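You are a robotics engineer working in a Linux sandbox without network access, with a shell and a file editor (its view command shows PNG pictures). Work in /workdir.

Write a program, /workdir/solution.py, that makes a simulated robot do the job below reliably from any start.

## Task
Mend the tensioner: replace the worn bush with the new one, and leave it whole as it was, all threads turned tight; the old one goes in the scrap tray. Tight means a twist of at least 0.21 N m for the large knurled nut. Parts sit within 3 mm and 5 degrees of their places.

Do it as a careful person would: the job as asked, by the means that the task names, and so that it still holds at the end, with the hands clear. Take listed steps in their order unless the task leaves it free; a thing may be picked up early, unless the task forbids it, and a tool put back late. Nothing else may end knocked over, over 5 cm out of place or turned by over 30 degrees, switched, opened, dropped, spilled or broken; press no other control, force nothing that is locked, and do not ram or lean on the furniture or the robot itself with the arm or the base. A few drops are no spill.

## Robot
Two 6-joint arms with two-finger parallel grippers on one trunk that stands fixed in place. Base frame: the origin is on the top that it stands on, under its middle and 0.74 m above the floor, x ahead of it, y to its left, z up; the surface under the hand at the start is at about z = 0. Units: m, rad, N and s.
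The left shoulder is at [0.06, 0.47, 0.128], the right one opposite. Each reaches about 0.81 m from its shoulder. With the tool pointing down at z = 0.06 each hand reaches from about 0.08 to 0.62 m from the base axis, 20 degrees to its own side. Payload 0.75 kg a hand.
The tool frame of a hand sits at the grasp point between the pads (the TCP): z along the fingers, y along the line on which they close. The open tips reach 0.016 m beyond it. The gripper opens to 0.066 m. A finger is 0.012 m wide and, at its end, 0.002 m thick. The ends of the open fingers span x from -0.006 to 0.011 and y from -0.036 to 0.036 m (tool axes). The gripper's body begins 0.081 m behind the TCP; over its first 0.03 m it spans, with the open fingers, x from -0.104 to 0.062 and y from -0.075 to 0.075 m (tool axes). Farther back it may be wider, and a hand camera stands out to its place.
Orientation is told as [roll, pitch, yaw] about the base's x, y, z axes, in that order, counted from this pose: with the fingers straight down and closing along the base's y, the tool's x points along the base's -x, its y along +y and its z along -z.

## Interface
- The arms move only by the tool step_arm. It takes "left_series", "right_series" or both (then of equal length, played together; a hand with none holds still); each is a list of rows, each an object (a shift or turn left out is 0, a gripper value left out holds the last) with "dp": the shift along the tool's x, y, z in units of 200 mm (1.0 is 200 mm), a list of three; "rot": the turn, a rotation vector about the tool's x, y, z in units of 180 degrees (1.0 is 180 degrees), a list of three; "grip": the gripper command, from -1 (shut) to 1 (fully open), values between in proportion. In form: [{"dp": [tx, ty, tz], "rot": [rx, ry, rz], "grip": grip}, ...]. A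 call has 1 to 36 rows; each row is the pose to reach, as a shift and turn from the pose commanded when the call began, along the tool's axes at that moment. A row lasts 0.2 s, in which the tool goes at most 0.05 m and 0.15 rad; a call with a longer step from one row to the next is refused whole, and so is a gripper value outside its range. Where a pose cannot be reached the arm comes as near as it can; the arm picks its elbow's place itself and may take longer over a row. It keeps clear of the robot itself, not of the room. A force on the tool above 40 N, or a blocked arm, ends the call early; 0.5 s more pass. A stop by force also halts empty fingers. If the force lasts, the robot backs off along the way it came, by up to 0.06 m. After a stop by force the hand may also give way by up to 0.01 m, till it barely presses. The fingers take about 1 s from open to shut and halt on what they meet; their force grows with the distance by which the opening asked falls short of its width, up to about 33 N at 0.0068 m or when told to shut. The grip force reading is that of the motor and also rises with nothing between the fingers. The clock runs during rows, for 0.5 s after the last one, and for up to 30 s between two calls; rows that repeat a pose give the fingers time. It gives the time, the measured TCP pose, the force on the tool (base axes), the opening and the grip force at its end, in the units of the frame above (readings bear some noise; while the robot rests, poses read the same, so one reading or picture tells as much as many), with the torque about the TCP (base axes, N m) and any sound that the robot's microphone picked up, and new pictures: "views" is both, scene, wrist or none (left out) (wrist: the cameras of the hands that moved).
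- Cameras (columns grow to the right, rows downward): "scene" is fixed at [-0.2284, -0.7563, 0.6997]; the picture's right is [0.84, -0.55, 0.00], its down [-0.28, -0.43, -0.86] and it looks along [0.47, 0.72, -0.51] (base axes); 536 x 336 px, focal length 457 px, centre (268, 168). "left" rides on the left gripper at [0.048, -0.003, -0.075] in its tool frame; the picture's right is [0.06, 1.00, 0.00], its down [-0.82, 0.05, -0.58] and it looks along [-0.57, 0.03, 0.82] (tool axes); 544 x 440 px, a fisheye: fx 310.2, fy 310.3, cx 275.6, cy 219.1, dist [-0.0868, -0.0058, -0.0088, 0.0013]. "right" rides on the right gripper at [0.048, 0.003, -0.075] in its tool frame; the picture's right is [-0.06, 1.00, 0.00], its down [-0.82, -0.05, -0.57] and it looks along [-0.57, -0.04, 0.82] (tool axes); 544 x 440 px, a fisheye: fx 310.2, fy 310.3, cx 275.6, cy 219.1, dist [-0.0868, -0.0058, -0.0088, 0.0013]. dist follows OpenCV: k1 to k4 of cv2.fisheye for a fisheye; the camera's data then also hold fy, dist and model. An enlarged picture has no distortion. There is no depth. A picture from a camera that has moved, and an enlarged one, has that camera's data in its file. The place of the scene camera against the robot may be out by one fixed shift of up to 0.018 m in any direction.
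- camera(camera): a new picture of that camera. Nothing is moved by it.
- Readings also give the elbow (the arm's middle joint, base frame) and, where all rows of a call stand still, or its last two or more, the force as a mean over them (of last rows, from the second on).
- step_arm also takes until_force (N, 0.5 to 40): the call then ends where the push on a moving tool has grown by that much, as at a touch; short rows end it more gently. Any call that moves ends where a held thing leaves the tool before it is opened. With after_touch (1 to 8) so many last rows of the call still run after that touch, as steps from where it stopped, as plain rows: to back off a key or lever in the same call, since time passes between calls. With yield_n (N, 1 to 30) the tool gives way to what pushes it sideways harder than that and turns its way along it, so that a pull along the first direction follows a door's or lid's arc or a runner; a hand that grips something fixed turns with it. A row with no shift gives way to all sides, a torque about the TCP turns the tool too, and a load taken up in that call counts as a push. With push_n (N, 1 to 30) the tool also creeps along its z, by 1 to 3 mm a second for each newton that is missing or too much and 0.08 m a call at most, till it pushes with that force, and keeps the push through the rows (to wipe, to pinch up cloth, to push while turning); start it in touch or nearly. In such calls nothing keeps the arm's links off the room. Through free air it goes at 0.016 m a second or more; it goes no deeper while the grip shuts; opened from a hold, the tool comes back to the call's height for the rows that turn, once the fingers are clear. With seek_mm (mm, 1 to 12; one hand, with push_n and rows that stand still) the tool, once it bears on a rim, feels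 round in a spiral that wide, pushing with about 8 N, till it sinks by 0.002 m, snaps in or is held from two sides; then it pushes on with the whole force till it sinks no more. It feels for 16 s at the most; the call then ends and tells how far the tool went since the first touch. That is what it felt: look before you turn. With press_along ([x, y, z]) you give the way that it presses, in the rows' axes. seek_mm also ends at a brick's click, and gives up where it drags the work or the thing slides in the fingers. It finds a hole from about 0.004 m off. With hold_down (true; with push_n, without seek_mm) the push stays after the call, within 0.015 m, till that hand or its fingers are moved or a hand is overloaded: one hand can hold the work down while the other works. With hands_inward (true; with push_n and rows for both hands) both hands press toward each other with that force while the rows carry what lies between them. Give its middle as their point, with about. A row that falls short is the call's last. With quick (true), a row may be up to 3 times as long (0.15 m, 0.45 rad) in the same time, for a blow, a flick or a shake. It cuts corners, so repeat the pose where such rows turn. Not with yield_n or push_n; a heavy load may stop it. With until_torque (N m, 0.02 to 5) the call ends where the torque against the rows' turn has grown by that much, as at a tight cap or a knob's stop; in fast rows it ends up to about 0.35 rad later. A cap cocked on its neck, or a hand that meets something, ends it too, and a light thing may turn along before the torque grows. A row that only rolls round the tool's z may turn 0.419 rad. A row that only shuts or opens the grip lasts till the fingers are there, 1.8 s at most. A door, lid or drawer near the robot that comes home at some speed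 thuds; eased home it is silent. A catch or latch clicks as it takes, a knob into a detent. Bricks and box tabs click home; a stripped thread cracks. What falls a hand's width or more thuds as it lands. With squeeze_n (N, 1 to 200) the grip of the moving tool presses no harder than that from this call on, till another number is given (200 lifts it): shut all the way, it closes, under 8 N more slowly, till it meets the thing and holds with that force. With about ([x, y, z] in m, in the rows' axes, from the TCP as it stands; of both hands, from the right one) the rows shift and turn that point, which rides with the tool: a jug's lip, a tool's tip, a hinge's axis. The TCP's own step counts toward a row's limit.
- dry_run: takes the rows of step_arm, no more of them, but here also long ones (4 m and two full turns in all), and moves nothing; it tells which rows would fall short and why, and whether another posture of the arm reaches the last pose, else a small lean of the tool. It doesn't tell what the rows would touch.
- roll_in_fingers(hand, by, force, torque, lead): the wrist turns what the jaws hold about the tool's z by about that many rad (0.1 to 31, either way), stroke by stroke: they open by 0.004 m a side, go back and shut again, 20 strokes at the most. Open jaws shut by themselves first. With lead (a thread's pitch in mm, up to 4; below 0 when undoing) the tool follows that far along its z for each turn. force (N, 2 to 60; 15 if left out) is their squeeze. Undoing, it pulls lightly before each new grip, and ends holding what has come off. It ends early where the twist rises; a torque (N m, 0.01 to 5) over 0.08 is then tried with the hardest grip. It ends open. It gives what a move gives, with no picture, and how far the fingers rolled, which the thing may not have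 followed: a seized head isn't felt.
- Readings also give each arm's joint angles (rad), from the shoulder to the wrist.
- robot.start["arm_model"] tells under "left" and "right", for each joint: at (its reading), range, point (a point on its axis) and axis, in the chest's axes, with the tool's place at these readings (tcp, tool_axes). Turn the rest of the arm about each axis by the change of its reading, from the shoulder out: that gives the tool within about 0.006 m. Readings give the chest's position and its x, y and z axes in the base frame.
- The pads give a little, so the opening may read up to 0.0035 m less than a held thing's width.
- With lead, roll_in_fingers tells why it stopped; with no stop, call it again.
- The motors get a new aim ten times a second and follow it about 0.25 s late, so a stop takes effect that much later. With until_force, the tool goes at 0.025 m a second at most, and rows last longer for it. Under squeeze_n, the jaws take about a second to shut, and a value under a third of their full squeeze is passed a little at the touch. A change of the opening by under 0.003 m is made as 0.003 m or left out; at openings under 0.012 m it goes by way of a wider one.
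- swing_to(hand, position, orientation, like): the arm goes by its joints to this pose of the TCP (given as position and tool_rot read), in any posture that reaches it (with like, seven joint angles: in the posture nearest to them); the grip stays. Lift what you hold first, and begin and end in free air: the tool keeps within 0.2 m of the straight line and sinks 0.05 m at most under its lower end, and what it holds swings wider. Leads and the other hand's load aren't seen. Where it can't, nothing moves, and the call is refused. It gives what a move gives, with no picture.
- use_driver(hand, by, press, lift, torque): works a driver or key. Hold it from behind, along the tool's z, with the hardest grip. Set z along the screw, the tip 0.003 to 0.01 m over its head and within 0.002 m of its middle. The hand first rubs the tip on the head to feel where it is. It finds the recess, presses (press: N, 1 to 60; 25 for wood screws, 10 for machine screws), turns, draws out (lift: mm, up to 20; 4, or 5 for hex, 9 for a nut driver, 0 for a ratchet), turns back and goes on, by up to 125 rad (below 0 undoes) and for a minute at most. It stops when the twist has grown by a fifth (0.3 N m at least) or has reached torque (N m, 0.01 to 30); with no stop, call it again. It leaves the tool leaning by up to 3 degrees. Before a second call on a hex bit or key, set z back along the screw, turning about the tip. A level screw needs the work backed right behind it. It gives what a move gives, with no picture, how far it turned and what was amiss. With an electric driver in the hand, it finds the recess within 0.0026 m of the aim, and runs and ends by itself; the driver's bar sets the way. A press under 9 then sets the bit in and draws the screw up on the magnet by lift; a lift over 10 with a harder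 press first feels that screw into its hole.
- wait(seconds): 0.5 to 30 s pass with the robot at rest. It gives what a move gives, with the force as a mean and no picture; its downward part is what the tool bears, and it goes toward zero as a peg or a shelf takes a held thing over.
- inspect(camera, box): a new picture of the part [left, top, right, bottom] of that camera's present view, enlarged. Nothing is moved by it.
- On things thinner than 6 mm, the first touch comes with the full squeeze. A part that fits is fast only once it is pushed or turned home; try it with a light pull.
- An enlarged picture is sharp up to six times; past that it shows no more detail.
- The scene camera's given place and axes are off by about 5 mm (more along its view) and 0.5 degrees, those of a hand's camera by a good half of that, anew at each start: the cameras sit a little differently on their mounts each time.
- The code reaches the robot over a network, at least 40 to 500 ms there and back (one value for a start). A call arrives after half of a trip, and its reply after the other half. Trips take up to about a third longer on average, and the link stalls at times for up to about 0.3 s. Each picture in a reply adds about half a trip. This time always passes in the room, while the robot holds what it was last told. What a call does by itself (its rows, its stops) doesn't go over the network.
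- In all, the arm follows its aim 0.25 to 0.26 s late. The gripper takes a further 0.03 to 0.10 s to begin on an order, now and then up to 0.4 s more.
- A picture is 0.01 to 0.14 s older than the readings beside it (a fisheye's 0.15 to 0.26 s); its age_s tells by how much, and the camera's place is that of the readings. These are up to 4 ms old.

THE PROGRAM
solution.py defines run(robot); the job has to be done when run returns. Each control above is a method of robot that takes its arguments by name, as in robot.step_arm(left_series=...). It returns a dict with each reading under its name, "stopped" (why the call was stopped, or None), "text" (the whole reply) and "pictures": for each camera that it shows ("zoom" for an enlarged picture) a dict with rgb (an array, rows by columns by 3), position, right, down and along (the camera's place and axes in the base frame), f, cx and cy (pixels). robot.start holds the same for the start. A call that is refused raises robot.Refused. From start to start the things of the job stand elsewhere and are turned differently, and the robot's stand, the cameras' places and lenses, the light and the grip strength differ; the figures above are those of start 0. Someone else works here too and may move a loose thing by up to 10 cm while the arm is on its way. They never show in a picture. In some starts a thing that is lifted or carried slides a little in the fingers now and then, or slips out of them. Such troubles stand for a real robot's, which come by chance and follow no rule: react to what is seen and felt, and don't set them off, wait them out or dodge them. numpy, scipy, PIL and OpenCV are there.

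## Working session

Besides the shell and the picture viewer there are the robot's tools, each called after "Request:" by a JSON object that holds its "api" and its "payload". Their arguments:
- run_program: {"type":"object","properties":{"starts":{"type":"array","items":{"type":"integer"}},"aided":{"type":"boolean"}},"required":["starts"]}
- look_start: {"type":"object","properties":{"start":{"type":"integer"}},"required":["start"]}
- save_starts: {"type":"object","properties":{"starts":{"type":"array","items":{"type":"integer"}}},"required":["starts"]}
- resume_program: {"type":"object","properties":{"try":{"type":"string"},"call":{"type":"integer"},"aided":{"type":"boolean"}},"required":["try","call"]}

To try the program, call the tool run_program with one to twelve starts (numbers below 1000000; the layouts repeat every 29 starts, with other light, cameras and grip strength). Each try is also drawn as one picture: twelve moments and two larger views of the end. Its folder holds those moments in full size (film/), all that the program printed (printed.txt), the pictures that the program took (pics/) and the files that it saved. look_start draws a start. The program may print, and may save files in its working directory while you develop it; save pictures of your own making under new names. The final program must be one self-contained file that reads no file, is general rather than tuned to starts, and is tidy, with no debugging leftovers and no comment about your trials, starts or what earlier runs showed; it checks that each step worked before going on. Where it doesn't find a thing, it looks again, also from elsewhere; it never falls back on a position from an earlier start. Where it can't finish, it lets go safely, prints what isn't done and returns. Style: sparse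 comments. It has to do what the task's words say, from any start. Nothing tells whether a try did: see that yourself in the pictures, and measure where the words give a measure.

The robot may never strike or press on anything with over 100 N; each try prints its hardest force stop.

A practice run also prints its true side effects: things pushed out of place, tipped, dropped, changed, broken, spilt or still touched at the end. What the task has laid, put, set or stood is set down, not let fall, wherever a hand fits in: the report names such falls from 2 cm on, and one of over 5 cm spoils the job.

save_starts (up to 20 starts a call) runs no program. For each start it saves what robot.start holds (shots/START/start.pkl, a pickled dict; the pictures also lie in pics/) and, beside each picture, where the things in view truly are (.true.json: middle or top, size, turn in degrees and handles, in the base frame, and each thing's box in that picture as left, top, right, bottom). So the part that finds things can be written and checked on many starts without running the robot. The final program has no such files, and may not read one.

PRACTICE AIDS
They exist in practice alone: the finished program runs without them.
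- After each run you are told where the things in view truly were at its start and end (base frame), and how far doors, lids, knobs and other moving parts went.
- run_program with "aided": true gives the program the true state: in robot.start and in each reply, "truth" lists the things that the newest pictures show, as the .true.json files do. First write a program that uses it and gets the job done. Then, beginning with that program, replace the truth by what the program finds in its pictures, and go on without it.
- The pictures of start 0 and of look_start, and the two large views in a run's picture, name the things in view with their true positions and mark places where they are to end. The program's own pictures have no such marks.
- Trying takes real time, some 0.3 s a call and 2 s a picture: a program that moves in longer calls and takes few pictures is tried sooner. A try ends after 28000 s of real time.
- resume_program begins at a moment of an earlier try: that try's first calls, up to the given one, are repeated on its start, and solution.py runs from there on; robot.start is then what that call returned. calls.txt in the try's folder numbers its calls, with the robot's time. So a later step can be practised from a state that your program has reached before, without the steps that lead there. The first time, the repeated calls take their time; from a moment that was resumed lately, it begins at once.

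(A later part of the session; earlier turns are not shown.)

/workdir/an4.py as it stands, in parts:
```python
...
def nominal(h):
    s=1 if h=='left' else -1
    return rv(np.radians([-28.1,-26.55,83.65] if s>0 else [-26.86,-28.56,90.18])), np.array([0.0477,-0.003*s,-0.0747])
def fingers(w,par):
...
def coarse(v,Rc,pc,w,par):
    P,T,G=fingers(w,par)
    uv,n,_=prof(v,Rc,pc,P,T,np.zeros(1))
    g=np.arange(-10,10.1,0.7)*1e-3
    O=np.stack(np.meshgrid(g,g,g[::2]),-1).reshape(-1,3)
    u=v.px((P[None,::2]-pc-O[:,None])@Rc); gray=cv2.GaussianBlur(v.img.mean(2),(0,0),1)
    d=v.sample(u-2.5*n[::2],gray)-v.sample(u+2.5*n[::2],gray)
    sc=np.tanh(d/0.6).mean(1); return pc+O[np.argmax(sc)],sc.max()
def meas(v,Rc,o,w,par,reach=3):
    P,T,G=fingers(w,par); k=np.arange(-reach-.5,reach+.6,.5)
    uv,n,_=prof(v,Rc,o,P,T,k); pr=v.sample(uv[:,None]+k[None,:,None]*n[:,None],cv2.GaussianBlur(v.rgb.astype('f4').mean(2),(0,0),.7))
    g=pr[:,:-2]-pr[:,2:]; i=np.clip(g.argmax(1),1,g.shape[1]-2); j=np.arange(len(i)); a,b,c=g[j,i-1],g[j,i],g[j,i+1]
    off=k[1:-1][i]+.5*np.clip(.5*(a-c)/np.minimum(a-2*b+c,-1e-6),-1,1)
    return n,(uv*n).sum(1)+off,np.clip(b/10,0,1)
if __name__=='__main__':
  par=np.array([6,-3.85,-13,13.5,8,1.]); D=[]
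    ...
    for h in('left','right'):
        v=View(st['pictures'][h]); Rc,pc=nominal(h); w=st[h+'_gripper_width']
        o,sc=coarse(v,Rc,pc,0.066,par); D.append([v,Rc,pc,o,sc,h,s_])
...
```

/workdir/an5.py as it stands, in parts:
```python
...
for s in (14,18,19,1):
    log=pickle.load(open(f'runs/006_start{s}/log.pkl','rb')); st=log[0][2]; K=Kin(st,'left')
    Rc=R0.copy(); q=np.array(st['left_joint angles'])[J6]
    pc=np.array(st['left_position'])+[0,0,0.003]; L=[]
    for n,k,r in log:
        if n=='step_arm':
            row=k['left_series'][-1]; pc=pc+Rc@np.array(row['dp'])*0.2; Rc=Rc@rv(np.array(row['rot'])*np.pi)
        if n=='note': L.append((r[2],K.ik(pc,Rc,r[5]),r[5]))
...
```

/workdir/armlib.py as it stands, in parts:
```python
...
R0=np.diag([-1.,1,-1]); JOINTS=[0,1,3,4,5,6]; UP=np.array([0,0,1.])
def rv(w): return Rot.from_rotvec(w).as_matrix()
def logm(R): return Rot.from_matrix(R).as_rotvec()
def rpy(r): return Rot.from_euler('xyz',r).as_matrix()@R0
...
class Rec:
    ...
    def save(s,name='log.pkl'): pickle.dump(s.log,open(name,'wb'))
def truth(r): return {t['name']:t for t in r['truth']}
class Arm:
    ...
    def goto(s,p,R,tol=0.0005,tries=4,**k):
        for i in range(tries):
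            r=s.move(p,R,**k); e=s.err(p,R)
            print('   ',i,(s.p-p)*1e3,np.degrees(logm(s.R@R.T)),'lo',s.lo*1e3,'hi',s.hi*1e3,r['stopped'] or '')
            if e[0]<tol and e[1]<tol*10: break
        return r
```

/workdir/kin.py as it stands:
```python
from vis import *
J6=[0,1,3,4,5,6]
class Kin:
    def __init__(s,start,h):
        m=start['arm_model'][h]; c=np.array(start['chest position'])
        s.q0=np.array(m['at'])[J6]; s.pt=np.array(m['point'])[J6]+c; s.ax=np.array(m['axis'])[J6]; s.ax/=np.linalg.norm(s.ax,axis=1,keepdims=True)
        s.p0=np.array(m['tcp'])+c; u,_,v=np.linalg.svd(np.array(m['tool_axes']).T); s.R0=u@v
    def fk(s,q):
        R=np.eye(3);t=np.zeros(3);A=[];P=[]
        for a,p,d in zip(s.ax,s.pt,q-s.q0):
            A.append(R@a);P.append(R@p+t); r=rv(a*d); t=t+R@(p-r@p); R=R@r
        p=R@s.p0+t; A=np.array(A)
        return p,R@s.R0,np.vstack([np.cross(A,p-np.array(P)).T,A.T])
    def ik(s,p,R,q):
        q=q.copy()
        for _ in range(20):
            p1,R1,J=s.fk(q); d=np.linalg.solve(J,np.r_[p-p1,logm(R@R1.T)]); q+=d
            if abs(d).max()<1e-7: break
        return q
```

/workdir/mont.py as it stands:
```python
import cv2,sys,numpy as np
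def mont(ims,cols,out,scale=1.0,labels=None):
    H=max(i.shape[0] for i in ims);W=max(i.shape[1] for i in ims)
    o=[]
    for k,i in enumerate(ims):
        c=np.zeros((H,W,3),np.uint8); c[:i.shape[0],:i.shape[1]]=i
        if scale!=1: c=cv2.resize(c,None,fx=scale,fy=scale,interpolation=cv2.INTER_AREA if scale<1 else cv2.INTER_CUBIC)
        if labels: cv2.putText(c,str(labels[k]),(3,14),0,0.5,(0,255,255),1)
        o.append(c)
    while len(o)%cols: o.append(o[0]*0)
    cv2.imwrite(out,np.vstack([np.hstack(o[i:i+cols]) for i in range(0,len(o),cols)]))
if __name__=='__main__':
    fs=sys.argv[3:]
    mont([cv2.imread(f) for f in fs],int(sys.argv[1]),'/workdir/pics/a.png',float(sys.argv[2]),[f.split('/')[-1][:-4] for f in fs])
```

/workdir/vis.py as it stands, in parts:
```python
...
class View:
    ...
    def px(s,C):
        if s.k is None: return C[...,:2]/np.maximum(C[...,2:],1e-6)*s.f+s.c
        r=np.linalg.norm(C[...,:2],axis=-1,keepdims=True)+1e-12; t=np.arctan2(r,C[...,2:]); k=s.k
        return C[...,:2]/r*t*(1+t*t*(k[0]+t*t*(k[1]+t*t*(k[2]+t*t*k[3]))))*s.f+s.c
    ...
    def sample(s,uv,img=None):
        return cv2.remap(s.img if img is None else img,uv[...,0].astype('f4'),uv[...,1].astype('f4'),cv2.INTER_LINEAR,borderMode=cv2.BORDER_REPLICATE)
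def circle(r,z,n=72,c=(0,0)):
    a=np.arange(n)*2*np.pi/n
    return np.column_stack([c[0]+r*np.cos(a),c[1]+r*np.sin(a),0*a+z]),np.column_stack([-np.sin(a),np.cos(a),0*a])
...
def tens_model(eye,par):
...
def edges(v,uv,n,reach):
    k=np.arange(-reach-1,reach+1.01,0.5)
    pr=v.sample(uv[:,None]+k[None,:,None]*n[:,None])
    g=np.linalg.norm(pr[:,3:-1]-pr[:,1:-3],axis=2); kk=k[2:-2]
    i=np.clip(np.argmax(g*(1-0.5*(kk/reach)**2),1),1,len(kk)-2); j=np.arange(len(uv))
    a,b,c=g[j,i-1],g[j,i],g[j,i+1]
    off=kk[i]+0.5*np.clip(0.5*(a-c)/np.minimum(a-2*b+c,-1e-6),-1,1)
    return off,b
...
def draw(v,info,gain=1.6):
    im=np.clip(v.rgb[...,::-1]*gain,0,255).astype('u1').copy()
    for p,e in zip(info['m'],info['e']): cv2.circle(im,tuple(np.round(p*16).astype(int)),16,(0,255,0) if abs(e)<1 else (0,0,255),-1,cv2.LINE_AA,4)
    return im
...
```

View /workdir/pics/a.png

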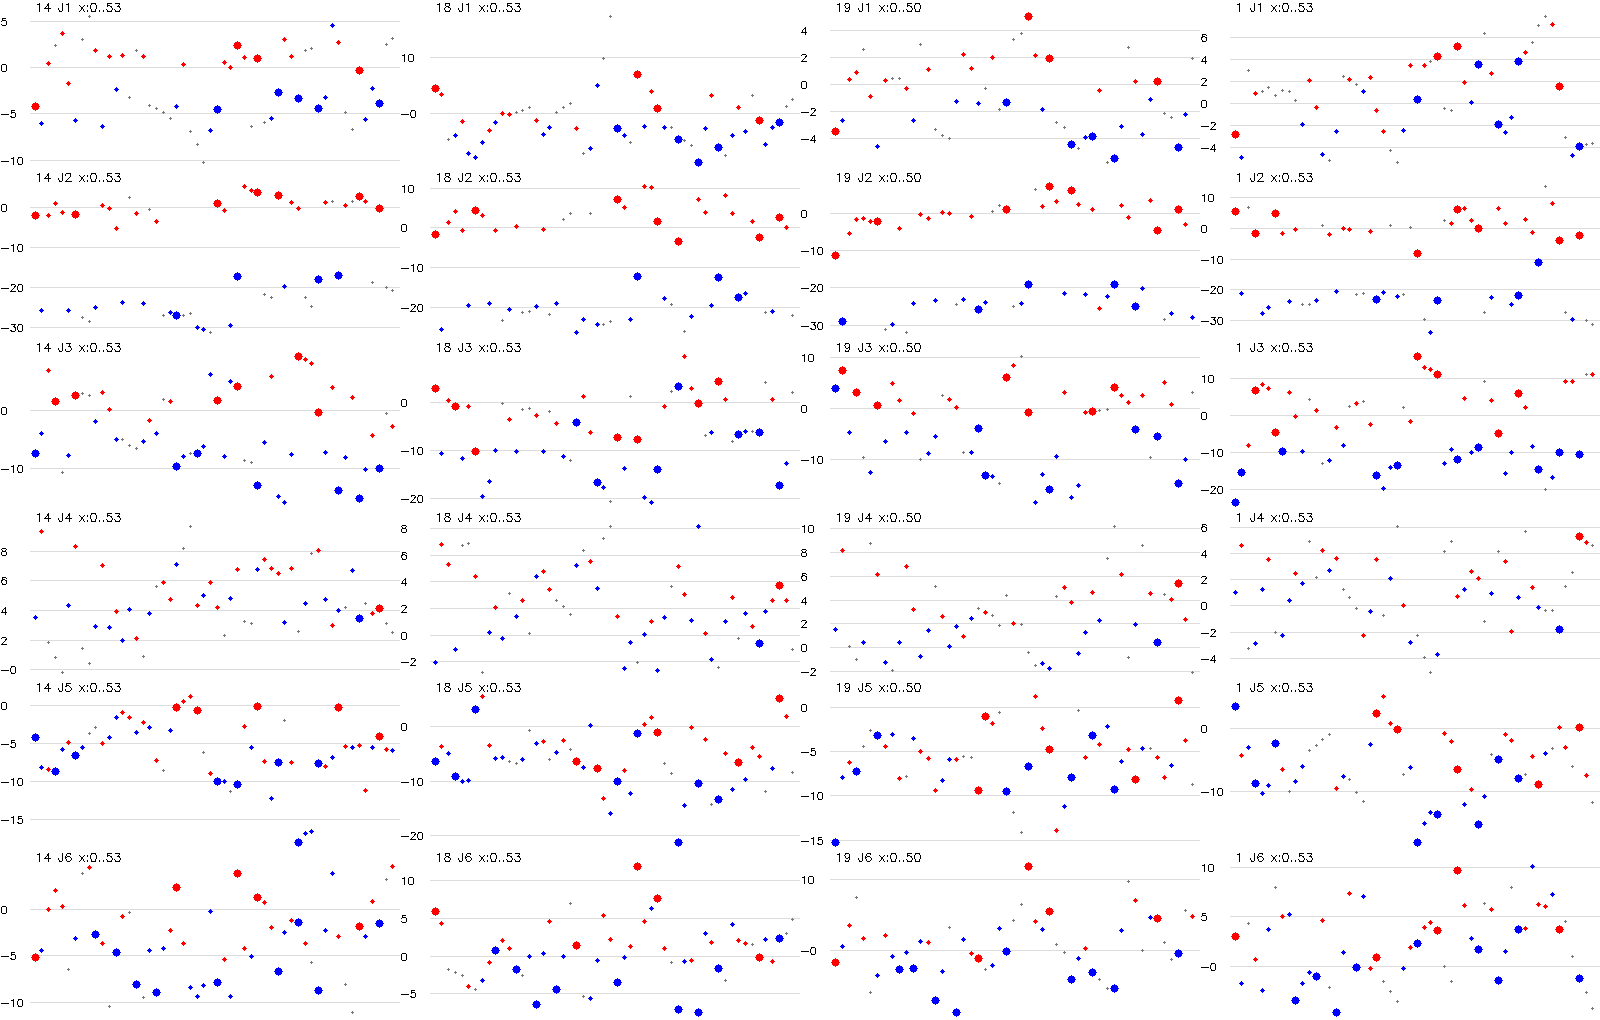

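```bash
cd /workdir; cat > tfit.py <<'E'
from kin import *
import an4
FP=np.array([6,-4.3,-12.64,11.3,9.4,0.26])
SH=np.array([0.0025,0,0])
def mount(v,h,w=0.066):
    Rc,pc=an4.nominal(h); o,sc=an4.coarse(v,Rc,pc,w,FP)
    from scipy.optimize import least_squares
    for _ in range(3):
        m=an4.meas(v,Rc,o,w,FP)
        o=least_squares(lambda o:((v.px((an4.fingers(w,FP)[0]-o*1e-3)@Rc)*m[0]).sum(1)-m[1])*m[2],o*1e3,loss='cauchy',f_scale=.4).x*1e-3
    return Rc,o+SH
def blocker(Rc,o,w,margin=0.012):
    xa,xb,xd,yc,xc,ya=FP*1e-3; W=[]
    for s in(-1,1):
        y=w/2; V=(np.array([[xc,y+yc,-.004],[xa,y,.016],[xb,y,.016],[xd,y,-.034]])*[1,s,1]+SH-o)@Rc
        N=np.cross(V[:-1],V[1:]); N/=np.linalg.norm(N,axis=1,keepdims=True); N*=np.sign(N@V.mean(0))[:,None]; W.append(N)
    def f(C):
        d=C/np.linalg.norm(C,axis=-1,keepdims=True)
        return ((d@W[0].T)>-margin).all(-1)|((d@W[1].T)>-margin).all(-1)
    return f
def fitp(v,R,t,model,reaches,block,Rp,sig=0.05):
    for reach in reaches:
        P,T,G=model(-R.T@t); C=P@R.T+t; uv=v.px(C)
        d=v.px(C+T@R.T*1e-4)-uv; n=np.column_stack([d[:,1],-d[:,0]]); n/=np.linalg.norm(n,axis=1,keepdims=True)
        ok=(uv>3).all(1)&(uv<[v.w-4,v.h-4]).all(1)&~block(C)
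        P,G,uv,n=P[ok],G[ok],uv[ok],n[ok]
        off,g=edges(v,uv,n,reach); tgt=(uv*n).sum(1)+off
        w0=np.minimum(g/0.1,1)
        for it in range(5):
            Q=P@R.T; C=Q+t; u=(v.px(C)*n).sum(1); e=tgt-u
            J3=np.column_stack([((v.px(C+1e-6*a)*n).sum(1)-u)/1e-6 for a in np.eye(3)])
            J=np.hstack([J3,np.cross(Q,J3)])
            sc=max(0.5,reach*0.6**(it+1)); w=w0/(1+(e/sc)**2)/sc**2/10
            H=J.T@(J*w[:,None])+np.diag([1e3]*3+[1/sig**2]*3); b=J.T@(w*e); b[3:]+=logm(Rp@R.T)/sig**2
            x=np.linalg.solve(H,b); t=t+x[:3]; R=rv(x[3:])@R
    return R,t,dict(m=v.px(P@R.T+t),e=e,G=G,n=n,g=g)
def scoreb(v,R,t,model,block):
    P,T,G=model(-R.T@t); C=P@R.T+t; ok=~block(C); C=C[ok];T=T[ok]; uv=v.px(C)
    d=v.px(C+T@R.T*1e-4)-uv; n=np.column_stack([d[:,1],-d[:,0]]); n/=np.linalg.norm(n,axis=1,keepdims=True)
    pr=v.sample(uv[:,None]+np.array([-1.2,1.2])[None,:,None]*n[:,None])
    g=np.linalg.norm(pr[:,0]-pr[:,1],axis=1)
    return np.mean(g/(g+0.3))
def tens(v,c,block,model):
    res=0.001; g=(np.arange(260)-130)*res
    X,Y=np.meshgrid(g,g,indexing='ij'); C=(np.stack([X+c[0],Y+c[1],X*0+0.012],-1)-v.p)@v.R
    uv=v.px(C); L=v.sample(uv); ok=~block(C)&(uv>0).all(-1)&(uv<[v.w,v.h]).all(-1)
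    gr=L[...,1]-L[...,0]; gr=np.clip((gr-np.median(gr[ok])-0.2)/0.08,-1,1)*ok
    best=(-1e9,)
    for yaw in np.radians(np.arange(-8,9,2)):
        k=np.arange(-75,76)*res; x,y=np.meshgrid(k,k,indexing='ij'); a=x*np.cos(yaw)+y*np.sin(yaw); b=-x*np.sin(yaw)+y*np.cos(yaw)
        d=np.maximum(abs(a)-.035,abs(b)-.06); tp=np.where(abs(d)<0.01,-np.sign(d),0).astype('f4')
        m=cv2.filter2D(gr.astype('f4'),-1,tp,borderType=cv2.BORDER_CONSTANT); i=np.unravel_index(m.argmax(),m.shape)
        if m[i]>best[0]: best=(m[i],yaw,g[i[0]],g[i[1]])
    Rp=v.R.T@rv([0,0,best[1]]); t=v.R.T@(c+[best[2],best[3],0]-v.p)
    R,t,_=fitp(v,Rp,t,lambda e:[a[model(e)[2]==0] for a in model(e)],[10,8,5],block,Rp,0.03)
    best=None
    for a in (-0.09,-0.045,0,0.045,0.09):
        for b in (-0.09,-0.045,0,0.045,0.09):
            R2=R@rv([a,b,0]); R1,t1,info=fitp(v,R2,t,model,[6,4,3],block,R2); s=scoreb(v,R1,t1,model,block)
            if best is None or s>best[0]: best=(s,R1,t1,info)
    R,t,info=fitp(v,best[1],best[2],model,[3,2],block,best[1])
    return R,t,info,best[0]
PAR=(0.035,0.06,0.0115,0.0289,0.0158,0.0040,0.087)
if __name__=='__main__':
  from mont import mont
  out={}; ims=[]
  for s in (14,18,19,1):
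    log=pickle.load(open(f'runs/006_start{s}/log.pkl','rb')); st=log[0][2]; K=Kin(st,'left')
    Rcm=R0.copy(); pcm=np.array(st['left_position'])+[0,0,0.003]; c=np.array([0.26,0.09,0]); M=None; out[s]=[]
    for n,k,r in log:
        if n=='step_arm':
            row=k['left_series'][-1]; pcm=pcm+Rcm@np.array(row['dp'])*0.2; Rcm=Rcm@rv(np.array(row['rot'])*np.pi); last=r
        if n=='note': q=r[5]
        if n=='camera':
            v=View(r['pictures']['left'])
            if M is None: M=mount(v,'left'); print(s,M[1]*1e3)
            R,t,info,sc=tens(v,c,blocker(*M,0.066),lambda e:tens_model(e,PAR)); ims.append(draw(v,info)[:260,100:450])
            Rt=R.T@M[0].T; pt=c-R.T@t-Rt@M[1]
            Rr=v.R@M[0].T; pr=K.fk(q)[0]
            out[s].append((q,pr,Rr,pt,Rt,pcm,Rcm))
            print(np.round(pr-c,2),'%5.2f'%np.arctan2(-Rr[1,0],-Rr[0,0]),'true-read',np.round((pt-pr)*1e3,1),np.round(np.degrees(logm(Rt@Rr.T)),1),'cmd-read',np.round((pcm-pr)*1e3,1),round(sc,2))
  pickle.dump(out,open('poses.pkl','wb')); mont(ims[:36],9,'pics/a.png',0.5)
E
python3 tfit.py
```

```text
14 [ 42.856  -5.271 -71.542]
[0.   0.   0.22]  0.00 true-read [4.1 9.3 4. ] [0.3 2.2 1.3] cmd-read [-0.4 -0.5 -1.2] 0.55
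[-0.   -0.    0.16] -0.00 true-read [3.9 5.9 2.5] [1.4 2.4 1.7] cmd-read [ 0.7 -1.7 13.5] 0.59
[0.   0.   0.12]  0.00 true-read [3.2 5.5 2.7] [1.3 2.3 1.6] cmd-read [-2.1 -1.3 11.5] 0.63
[-0.    0.    0.12] -0.79 true-read [3.  5.  2.3] [1.3 2.3 1.9] cmd-read [-0.6 -1.2  0. ] 0.6
[0.   0.   0.12] -1.60 true-read [2.2 5.1 2.2] [1.2 1.4 1.6] cmd-read [ 1.5 -1.5  0.7] 0.59
[-0.    0.    0.12] -2.41 true-read [1.7 5.3 2.5] [1.1 1.3 1.1] cmd-read [ 1.4 -0.5  0.7] 0.62
[-0.   -0.    0.12] -3.10 true-read [1.5 5.6 2.2] [1.1 0.8 1.7] cmd-read [ 1.4  0.4 10.9] 0.61
[-0.   -0.    0.16] -1.57 true-read [3.  5.7 4.2] [1.6 1.9 0.9] cmd-read [ 1.2  0.1 13.6] 0.58
[0.  0.  0.2] -1.57 true-read [3.3 5.8 5. ] [1.7 1.9 0.8] cmd-read [ 0.7  2.5 11.5] 0.52
[0.07 0.03 0.15] -1.57 true-read [9.3 6.3 0.3] [ 0.3  4.1 -0.1] cmd-read [-0.6 -0.7 11.5] 0.49
[0.   0.1  0.15] -1.57 true-read [ 1.2 -9.1  5.7] [6.3 1.1 1.6] cmd-read [ 3.5 -2.   1.1] 0.62
[-0.07  0.03  0.15] -1.57 true-read [5.4 6.9 4.6] [1.3 2.8 1.1] cmd-read [ 0.8 -0.   6.7] 0.57
[0.   0.04 0.12] -1.57 true-read [ 2.3 -0.3  1.9] [4.6 1.5 1.6] cmd-read [ 0.4 -4.1  1.7] 0.57
[0.   0.06 0.07] -1.57 true-read [1.  4.5 6.8] [5.  2.1 2.5] cmd-read [-0.8 -2.8  7.3] 0.6
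[0.   0.1  0.07] -1.57 true-read [1.6 2.5 7.6] [4.4 1.8 1.8] cmd-read [-1.8 -1.1 -1.6] 0.62
[-0.    0.1   0.14] -1.57 true-read [ 2.6 -7.7  6.6] [6.2 1.5 1.4] cmd-read [ 1.1  0.2 -1.1] 0.62
[0.   0.   0.14] -1.57 true-read [2.5 5.7 1.9] [1.1 0.9 2.1] cmd-read [ 1.  -1.6  9.3] 0.59
[0.   0.   0.14] -1.57 true-read [2.4 5.8 5.6] [1.6 1.4 1.2] cmd-read [-1.  -2.2  9.5] 0.58
18 [ 47.231  -0.35  -78.143]
[-0.    0.    0.22]  0.00 true-read [ 2.4 -1.6 -0. ] [-0.5  0.8 -2.6] cmd-read [ 1.3 -0.5 -0.7] 0.53
[-0.   -0.    0.16]  0.00 true-read [ 0.9 -2.5  0.7] [-0.2  0.8 -2.7] cmd-read [ 2.2 -0.5  8.7] 0.56
[-0.    0.    0.12]  0.00 true-read [-0.6 -1.7  1.9] [-0.5  0.5 -2.6] cmd-read [ 3.6 -4.  13.1] 0.59
[-0.    0.    0.12] -0.80 true-read [ 0.4 -1.8  0.4] [-0.4  0.5 -2.1] cmd-read [ 0.6 -2.3  9.9] 0.58
[ 0.   -0.    0.12] -1.60 true-read [-1.  -0.7  3.8] [ 0.2 -0.4 -2.6] cmd-read [-0.1 -0.7  9.5] 0.57
[0.   0.   0.12] -2.40 true-read [-0.  -0.6  3.7] [ 0.  -0.6 -2.8] cmd-read [ 1.2 -1.3 10. ] 0.59
[0.   0.   0.12] -3.10 true-read [-1.5 -1.4  1.7] [-0.5 -1.7 -2.8] cmd-read [ 1.  -4.2  2. ] 0.6
[-0.   -0.    0.16] -1.57 true-read [-1.2 -1.3  4.4] [ 0.3 -0.7 -2.2] cmd-read [ 2.2 -0.6  0.3] 0.55
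[0.  0.  0.2] -1.55 true-read [ 0.3 -1.2  5.6] [ 0.2  0.  -3.1] cmd-read [-5.6 -9.1 16.5] 0.52
[0.07 0.03 0.15] -1.57 true-read [-3.9 -0.2  2.3] [-0.1 -2.  -1.5] cmd-read [2.8 0.4 9.9] 0.43
[-0.    0.1   0.15] -1.58 true-read [ -0.9 -12.4   3. ] [ 4.5 -0.6 -2.6] cmd-read [ 1.9 -5.5  2.5] 0.56
[-0.07  0.03  0.15] -1.56 true-read [-3.9 -2.7  2.2] [-0.2 -0.8 -0.6] cmd-read [ 0.4 -0.5  6.6] 0.46
[-0.    0.04  0.12] -1.57 true-read [-0.3 -2.7  0.9] [ 0.3  0.1 -2.4] cmd-read [1.4 1.7 7.9] 0.58
[-0.    0.06  0.07] -1.57 true-read [ 0.6 -3.6  5.9] [ 5.6 -0.9 -3.9] cmd-read [ 2.4 -5.5  9.1] 0.56
[0.   0.1  0.07] -1.57 true-read [-1.2  2.  -7.5] [-4.9 -1.  -2.3] cmd-read [ 3.6 -3.5  0.8] 0.6
[0.   0.1  0.14] -1.57 true-read [-0.7 -5.   3.5] [ 1.9  0.2 -2.1] cmd-read [ 0.5 -2.8  1.2] 0.57
[0.   0.   0.14] -1.56 true-read [-1.2 -1.1  3.5] [ 0.5 -0.2 -3.2] cmd-read [ 0.9 -0.7  8.9] 0.58
[ 0.   -0.    0.14] -1.57 true-read [-1.9 -1.4  3.2] [ 0.2 -0.7 -2. ] cmd-read [-0.4 -1.1  8.8] 0.55
19 [ 44.856  -4.69  -72.732]
[0.   0.   0.22] -0.00 true-read [ 1.8 -1.8 -2.6] [ 0.   0.4 -3.2] cmd-read [ 0.6 -1.5  3.7] 0.55
[-0.    0.    0.16]  0.00 true-read [ 1.1 -0.9 -1.7] [ 0.   0.3 -3.2] cmd-read [ 0.4 -3.8  4.7] 0.6
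[ 0.   -0.    0.12] -0.00 true-read [ 0.3 -0.5 -1.3] [ 0.   0.3 -3.3] cmd-read [-0.2  0.7 11.4] 0.62
[-0.   -0.    0.12] -0.80 true-read [ 0.4 -0.5 -1.7] [ 0.1  0.1 -3. ] cmd-read [ 0.3 -3.1 15.2] 0.59
[-0.    0.    0.12] -1.60 true-read [-0.1 -0.9 -1.8] [ 0.1 -0.6 -3.4] cmd-read [ 1.  -3.6  3.2] 0.6
[-0.   -0.    0.12] -2.40 true-read [-0.7 -0.2 -1.5] [-0.2 -1.2 -3.1] cmd-read [ 1.8  0.2 -0.5] 0.62
[-0.    0.    0.12] -3.10 true-read [-0.4 -0.2 -1. ] [-0.3 -1.1 -3.1] cmd-read [ 0.8 -3.6  2.8] 0.62
[ 0.   -0.    0.16] -1.57 true-read [ 0.1 -0.7  1. ] [ 0.4 -0.3 -3.6] cmd-read [ 0.8 -1.6 12.4] 0.57
[-0.   0.   0.2] -1.57 true-read [-0.3 -0.9  2. ] [ 0.2 -0.6 -3.1] cmd-read [ 1.9 -2.7  3.5] 0.57
[0.07 0.03 0.15] -1.57 true-read [ 3.2  0.2 -4. ] [-0.9  0.7 -3.7] cmd-read [-1.8 -1.   7.6] 0.49
[0.   0.1  0.15] -1.57 true-read [  0.6 -13.    2.1] [ 5.  -0.5 -3.6] cmd-read [ 3.1 -2.8  3.1] 0.63
[-0.07  0.03  0.15] -1.57 true-read [-3.   1.3 -3.3] [-1.2 -1.2 -2.2] cmd-read [ 0.5 -0.7  7.2] 0.49
[-0.    0.04  0.12] -1.57 true-read [-0.1 -5.9 -2.9] [ 2.7 -0.7 -3.2] cmd-read [ 1.9 -0.6  8.8] 0.62
[0.   0.06 0.07] -1.57 true-read [-0.1  0.2  3.5] [ 4.3 -0.  -3.2] cmd-read [ 1.6 -1.   8.5] 0.6
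[-0.    0.1   0.07] -1.57 true-read [-0.1  3.3 -7.3] [-3.6 -0.8 -3.1] cmd-read [-0.3 -0.9  0. ] 0.63
[0.   0.1  0.14] -1.57 true-read [  0.4 -12.4   3.4] [ 5.3 -0.7 -3.4] cmd-read [ 1.8 -3.3  1.5] 0.62
[-0.    0.    0.14] -1.57 true-read [-0.6  0.2  0.9] [ 0.7 -0.5 -3.3] cmd-read [ 0.5 -0.4 11.3] 0.59
[ 0.   -0.    0.14] -1.57 true-read [-0.8 -0.5  0.4] [ 0.4 -0.  -3.5] cmd-read [-0.2 -0.6 11. ] 0.56
1 [ 45.444  -3.592 -72.282]
[0.   0.   0.22]  0.00 true-read [ 4.   1.6 -1. ] [1.  0.5 0.3] cmd-read [ 0.7 -2.7 -0.5] 0.56
[-0.   -0.    0.16] -0.00 true-read [ 3.1  2.  -0.5] [0.9 0.4 0.1] cmd-read [-1.6  0.2  8.9] 0.6
[ 0.   -0.    0.12] -0.00 true-read [ 2.5  1.9 -0.4] [1.  0.3 0.1] cmd-read [-0.3 -0.5  8.5] 0.63
[ 0.   -0.    0.12] -0.80 true-read [ 2.8  2.1 -0.5] [0.8 0.5 0.3] cmd-read [-1.8 -0.5  9.3] 0.59
[ 0.   -0.    0.12] -1.60 true-read [ 1.4  1.7 -0.3] [ 0.9 -0.5  0. ] cmd-read [ 3.1 -2.3  4.3] 0.6
[ 0.   -0.    0.12] -2.40 true-read [ 0.8  2.  -0.5] [ 0.7 -0.6 -0.1] cmd-read [-0.5 -1.3 -0.5] 0.59
[0.   0.   0.12] -3.09 true-read [ 0.8  2.2 -0.2] [ 0.9 -0.9  0.1] cmd-read [-0.3 -1.4  1.1] 0.62
[-0.   -0.    0.16] -1.57 true-read [ 0.6  1.1 -1.4] [ 0.9 -0.9  0.3] cmd-read [ 2.8 -2.2  3.8] 0.57
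[-0.   0.   0.2] -1.57 true-read [2.4 1.9 3.2] [ 1.1  0.2 -0.5] cmd-read [-0.1 -1.8  0.4] 0.55
[0.07 0.03 0.15] -1.57 true-read [ 7.7  3.7 -0.5] [-0.   1.8 -1.4] cmd-read [-1.3  0.6 11.2] 0.47
[0.   0.1  0.15] -1.57 true-read [  1.4 -10.9   3.1] [ 5.8 -0.1  0. ] cmd-read [ 1.1 -2.8  2.1] 0.61
[-0.07  0.03  0.15] -1.57 true-read [-0.6  1.6 -2.6] [ 0.2 -1.1  1.2] cmd-read [ 1.1 -4.6  1.9] 0.51
[-0.    0.04  0.12] -1.57 true-read [ 1.8 -3.5 -1.9] [ 3.5 -0.3 -0.1] cmd-read [-1.2 -0.4  7.6] 0.6
[0.   0.06 0.07] -1.57 true-read [1.4 0.6 1.5] [3.  0.2 0.1] cmd-read [ 3.3 -3.8 12.1] 0.6
[0.   0.1  0.07] -1.57 true-read [-0.1  5.2 -7. ] [-2.9 -0.5  0.5] cmd-read [ 0.5 -4.4  2.6] 0.65
[0.   0.1  0.14] -1.57 true-read [ 1.8 -9.6  4.3] [ 5.9 -0.2 -0.3] cmd-read [ 1.2 -5.9  2. ] 0.61
[-0.   -0.    0.14] -1.57 true-read [ 2.5  1.7 -0.4] [ 0.6  0.  -0.3] cmd-read [0.6 2.3 9.9] 0.57
[-0.    0.    0.14] -1.57 true-read [ 1.2  1.7 -0.7] [ 0.8 -0.9  0.2] cmd-read [ 0.1  1.2 10. ] 0.58
```

```bash
cd /workdir; cat > an6.py <<'E'
from tfit import *
from mont import mont
log=pickle.load(open(f'runs/006_start1/log.pkl','rb')); c=np.array([0.26,0.09,0])
V=[View(r['pictures']['left']) for n,k,r in log if n=='camera']; M=mount(V[0],'left'); ims=[]
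for i in (2,4,10,12,13,14):
    v=V[i]; R,t,info,sc=tens(v,c,blocker(*M,0.066),lambda e:tens_model(e,PAR))
    cc=v.px(R@[0,0,0.04]+t); x0=int(cc[0]-90); y0=int(max(cc[1]-75,0)); z=3
    im=cv2.resize((255*(v.rgb[y0:y0+160,x0:x0+180,::-1]/255.)**0.6).astype('u1'),None,fx=z,fy=z,interpolation=cv2.INTER_CUBIC)
    for p,e in zip(info['m'],info['e']): cv2.circle(im,tuple(np.round(((p-[x0,y0]+.5)*z-.5)*16).astype(int)),20,(0,255,0) if abs(e)<1 else (0,0,255),-1,cv2.LINE_AA,4)
    ims.append(im)
mont(ims,3,'pics/a.png')
E
python3 an6.py
```

```text
(no output)
```

View /workdir/pics/a.png

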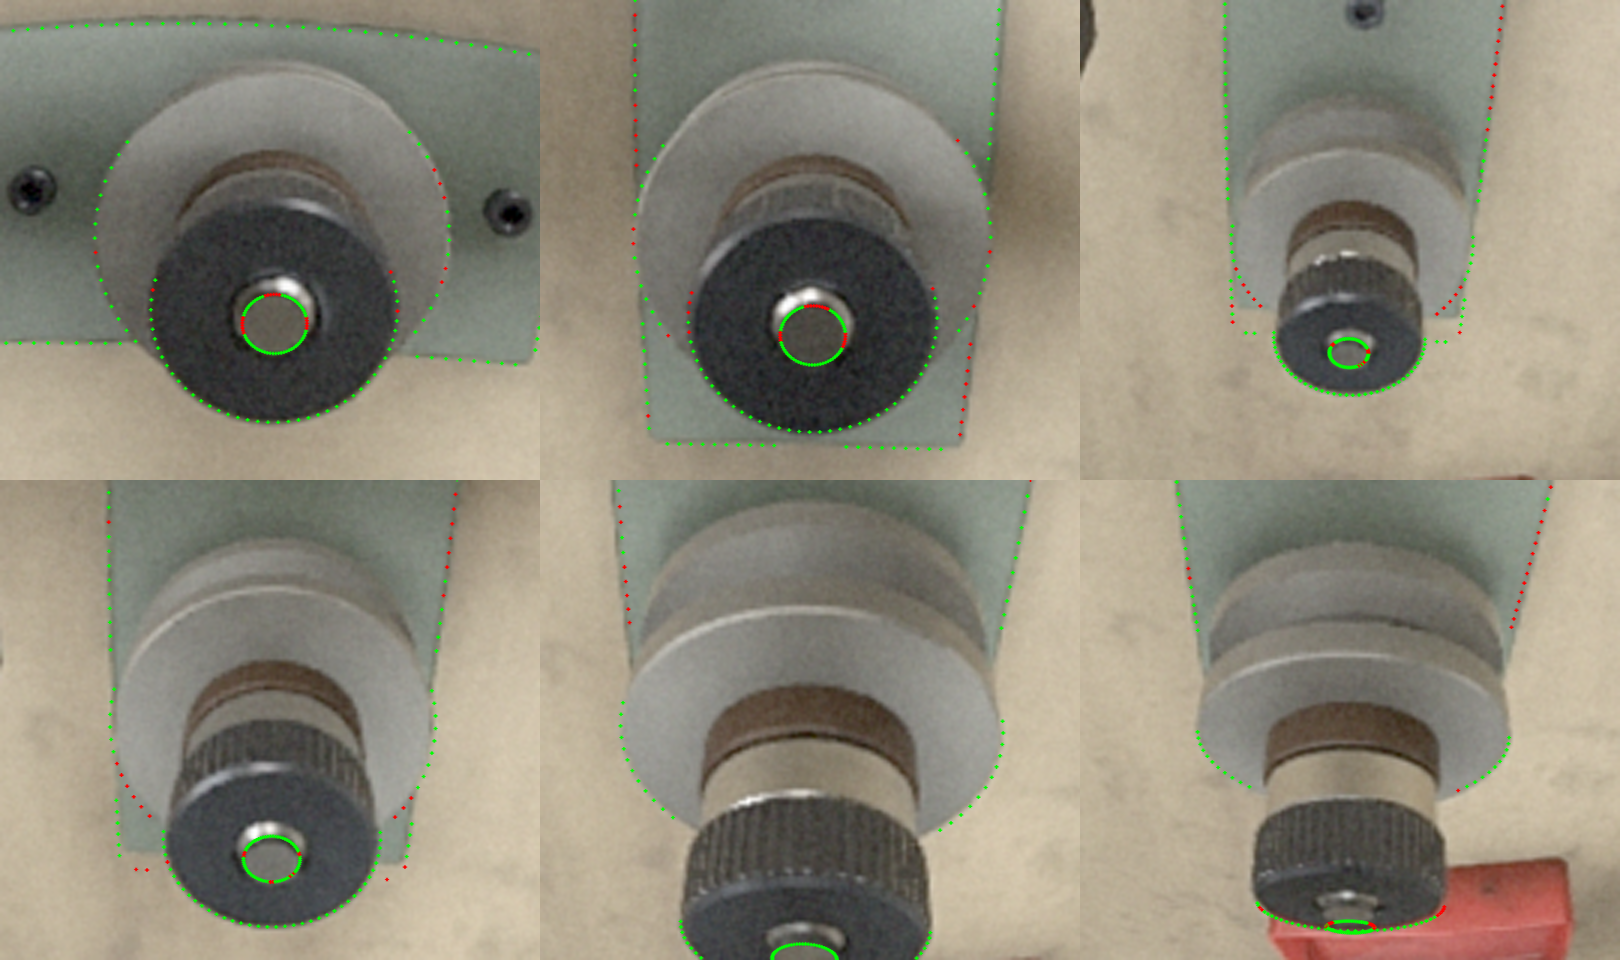

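```bash
cd /workdir
cat > mk.sh <<'E'
#!/bin/bash
( cat vis.py; sed -n '/^def nominal/,/^if __name__/p' an4.py | grep -v __name__; sed -n '/^FP=/,/^if __name__/p' tfit.py | grep -v __name__ | sed 's/an4\.//g'; cat armlib.py | sed "s/^            print('   ',i/            dbg('   ',i/"; cat <<'F'
def dbg(*a): print(*a,file=open('dbg.txt','a'))
def tr(r,*names): return [(t['name'][-6:],t['centre'],t['yaw'],t['tilt']) for t in r['truth'] if 'centre' in t and any(n in t['name'] for n in names)]
F
cat exp.py ) > solution.py
E
chmod +x mk.sh
cat > exp.py <<'E'
def run(robot):
  rb=Rec(robot)
  try:
    T=truth(robot.start)
    c=np.array(T['jockey pulley']['centre']); c[2]=0
    A=Arm(rb,'left'); Y=rpy([0,0,-1.1])
    A.goto(c+[0,0,0.13],Y,tries=2)
    v=View(rb.camera(camera='left')['pictures']['left']); M=mount(v,'left')
    R,t,info,sc=tens(v,c,blocker(*M,0.066),lambda e:tens_model(e,PAR))
    Rt=R.T@M[0].T; pt=c-R.T@t-Rt@M[1]; dR=Rt@(v.R@M[0].T).T; dp=pt-A.p
    dbg('dp',dp*1e3,np.degrees(logm(dR)))
    def go(z,**k): return A.goto(c+[0,0,z]-dp,dR.T@Y,**k)
    go(0.11,grip=0.5); go(0.088,step=0.01)
    rb.camera(camera='left')
    r=rb.roll_in_fingers(hand='left',by=-6.28,lead=-1.5,force=30); dbg(r['text']); dbg(r.keys())
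    r=rb.camera(camera='left'); dbg(tr(r,'nut','collar'))
    for i in range(3):
        r=rb.roll_in_fingers(hand='left',by=-6.28,lead=-2.5,force=20); dbg(r['text'].split('right_pos')[0],r['text'].split('chest axes')[1])
        r=rb.camera(camera='left'); dbg(tr(r,'nut','collar'))
  finally: rb.save()
E
./mk.sh
```

```text
(no output)
```

Request:
{"api": "run_program", "payload": {"starts": [14], "aided": true}}

```text
start 14: the program ran to its end; ended at 229 s after 20 calls; force stops 0; side effects: none; picture: runs/007_start14/film.png
truly, at the start (base frame, m): jockey pulley middle [0.26, 0.09, 0.037], turned -90.0 degrees; new bush middle [0.161, 0.098, 0.017], turned 56.0 degrees; steel end collar middle [0.26, 0.09, 0.065], turned -90.0 degrees; large knurled nut middle [0.26, 0.09, 0.077], turned -90.0 degrees; worn bush middle [0.26, 0.09, 0.043], turned -90.0 degrees; scrap tray top [0.233, -0.179, 0.004], turned -55.0 degrees; scrap tray middle [0.233, -0.179, 0.015], turned -55.0 degrees; leaflet middle [0.518, 0.124, 0.133], turned -78.0 degrees; axle grease tin middle [0.65, 0.56, 0.035], turned -5.0 degrees
truly, at the end (base frame, m): jockey pulley middle [0.26, 0.09, 0.037], turned 56.0 degrees; new bush middle [0.161, 0.098, 0.017], turned 56.0 degrees; steel end collar middle [0.26, 0.089, 0.065], turned -34.0 degrees; large knurled nut middle [0.26, 0.09, 0.081], turned 122.0 degrees; worn bush middle [0.26, 0.09, 0.043], turned 57.0 degrees; scrap tray top [0.233, -0.179, 0.004], turned -55.0 degrees; leaflet middle [0.518, 0.124, 0.133], turned -78.0 degrees; scrap tray middle [0.233, -0.179, 0.015], turned -55.0 degrees
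```

```bash
cd /workdir; d=$(ls -d runs/* | tail -1); cat $d/dbg.txt; cat $d/calls.txt | tail -12; python3 mont.py 3 0.8 $(ls $d/pics/*.png | grep -v 000_ | head -6)
```

```text
    0 [-0.323  1.913 -4.656] [ 1.087 -0.506 -0.459] lo [-10.342 -20.056 -14.705  13.105  -2.979  -5.494] hi [-2.342  7.944  0.295 21.105  4.021  0.506] 
    1 [1.173 0.618 2.534] [-0.5    0.182  0.378] lo [ -5.939 -15.83  -14.859  13.105  -2.979  -4.551] hi [-2.342  7.944  0.295 16.14   4.294  0.506] 
dp [3.045 5.124 1.63 ] [1.329 2.164 1.815]
    0 [0.381 1.258 1.661] [0.133 0.252 0.196] lo [ -5.939 -15.83  -14.859  10.902  -9.228  -4.551] hi [ 0.057  9.444  2.234 16.14   4.294  0.506] 
    1 [ 0.176  0.201 -1.603] [-0.211  0.091  0.274] lo [ -5.939 -15.83  -14.859   8.74   -3.414  -4.551] hi [ 1.413  9.602 -1.955 16.14   4.294 -0.943] 
    2 [ 1.088 -0.618  0.526] [0.287 0.17  0.068] lo [ -5.939 -15.83   -6.8     8.353  -3.414  -3.82 ] hi [ 2.678  5.135 -1.955 16.14  -3.35  -0.943] 
    3 [ 0.798 -1.619 -0.445] [ 0.061 -0.097 -0.092] lo [ -5.939 -20.208  -6.8     9.809  -4.595  -3.82 ] hi [ 2.032  5.135  3.468 16.14  -3.35  -0.884] 
    0 [ 0.239  0.156 -0.489] [-0.087 -0.088  0.137] lo [ -5.939 -20.208  -6.8     9.809  -1.677  -3.82 ] hi [ 2.032  5.62   1.452 16.768 -3.35  -2.653] 
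    1 [-0.092 -1.236 -1.284] [0.096 0.1   0.189] lo [ -5.939 -20.208  -3.302   9.809  -1.677  -6.741] hi [ 2.032  1.252  1.452 16.264 -4.144 -2.653] 
    2 [ 1.211  0.722 -0.013] [-0.075 -0.008  0.097] lo [ -3.492 -19.494  -3.302   9.418  -0.359  -5.363] hi [ 2.032  1.252  0.313 16.264 -4.144 -2.653] 
    3 [0.818 0.37  0.129] [-0.027 -0.203  0.089] lo [ -3.492 -19.494  -4.35   11.725  -0.359  -5.363] hi [ 2.518  2.104  0.313 16.264 -2.581 -4.15 ] 
time_s: 49.7
left_position: [0.2574, 0.0847, 0.0874]
left_tool_rot: [0.028, -0.039, -1.166]
left_wrist_force: [-2.5, 2.9, -1.9]
left_mean force: [-1.44, 3.08, -1.2]
left_torque: [-0.21, -0.04, 0.01]
left_gripper_width: 0.048
left_grasp_force: 0.1
left_joint angles: [1.11, 0.302, 0.0, 1.644, -0.03, 1.157, -0.045]
left_elbow: [0.1252, 0.3391, 0.3972]
right_position: [0.3469, -0.0663, 0.2455]
right_tool_rot: [-0.011, 0.009, 0.004]
right_wrist_force: [0.5, 1.3, 1.0]
right_mean force: [0.51, 1.09, 0.48]
right_torque: [-0.03, 0.03, 0.01]
right_gripper_width: 0.066
right_grasp_force: 0.1
right_joint angles: [0.953, 0.583, 0.0, 0.649, 0.002, 1.923, 0.948]
right_elbow: [0.1849, -0.295, 0.346]
chest position: [-0.0001, 0.0001, 0.1279]
chest axes: [[1.0, 0.0, 0.0], [0.0, 1.0, 0.0], [0.0, 0.0, 1.0]]
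fingers rolled: -6.283
strokes: 4
dict_keys(['stopped', 'text', 'time_s', 'left_position', 'left_tool_rot', 'left_wrist_force', 'left_mean force', 'left_torque', 'left_gripper_width', 'left_grasp_force', 'left_joint angles', 'left_elbow', 'right_position', 'right_tool_rot', 'right_wrist_force', 'right_mean force', 'right_torque', 'right_gripper_width', 'right_grasp_force', 'right_joint angles', 'right_elbow', 'chest position', 'chest axes', 'fingers rolled', 'strokes', 'truth', 'pictures'])
[('collar', [0.26, 0.09, 0.065], -90.0, 0), ('ed nut', [0.26, 0.09, 0.078], -91.0, 0)]
time_s: 89.6
left_position: [0.2577, 0.084, 0.0907]
left_tool_rot: [0.029, -0.036, -1.192]
left_wrist_force: [0.9, -1.8, 0.0]
left_mean force: [0.44, -1.08, -0.2]
left_torque: [-0.06, 0.05, 0.01]
left_gripper_width: 0.048
left_grasp_force: 0.0
left_joint angles: [1.11, 0.3, 0.0, 1.634, -0.03, 1.168, -0.072]
left_elbow: [0.125, 0.34, 0.3968]
 : [[1.0, 0.0, 0.0], [0.0, 1.0, 0.0], [0.0, 0.0, 1.0]]
fingers rolled: -6.283
strokes: 4
[('collar', [0.26, 0.09, 0.065], -90.0, 0), ('ed nut', [0.26, 0.09, 0.08], -92.0, 0)]
time_s: 155.7
left_position: [0.2594, 0.0806, 0.0707]
left_tool_rot: [-0.016, 0.03, 1.949]
left_wrist_force: [0.9, -1.6, 1.0]
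left_mean force: [1.42, -2.74, 0.02]
left_torque: [-0.08, 0.04, 0.04]
left_gripper_width: 0.0656
left_grasp_force: 0.1
left_joint angles: [1.103, 0.34, 0.0, 1.644, -0.014, 1.124, 3.058]
left_elbow: [0.1301, 0.3311, 0.391]
 : [[1.0, 0.0, 0.0], [0.0, 1.0, 0.0], [0.0, 0.0, 1.0]]
fingers rolled: -3.822
strokes: 4
[('collar', [0.26, 0.089, 0.065], -34.0, 0), ('ed nut', [0.26, 0.09, 0.081], 122.0, 0)]
time_s: 229.0
left_position: [0.2593, 0.0822, 0.0521]
left_tool_rot: [0.003, 0.023, 1.968]
left_wrist_force: [-0.5, 0.8, -0.9]
left_mean force: [-0.46, 1.37, -0.42]
left_torque: [-0.13, 0.01, 0.02]
left_gripper_width: 0.066
left_grasp_force: 0.0
left_joint angles: [1.094, 0.368, 0.0, 1.67, 0.007, 1.082, 3.06]
left_elbow: [0.1349, 0.3252, 0.387]
 : [[1.0, 0.0, 0.0], [0.0, 1.0, 0.0], [0.0, 0.0, 1.0]]
fingers rolled: -2.827
strokes: 4
[('collar', [0.26, 0.089, 0.065], -34.0, 0), ('ed nut', [0.26, 0.09, 0.081], 122.0, 0)]
9 10.8 s step_arm
10 11.7 s step_arm
11 12.7 s step_arm
12 12.8 s camera
13 49.7 s roll_in_fingers
14 49.8 s camera
15 89.6 s roll_in_fingers
16 89.7 s camera
17 155.7 s roll_in_fingers
18 155.8 s camera
19 229.0 s roll_in_fingers
20 229.1 s camera
```

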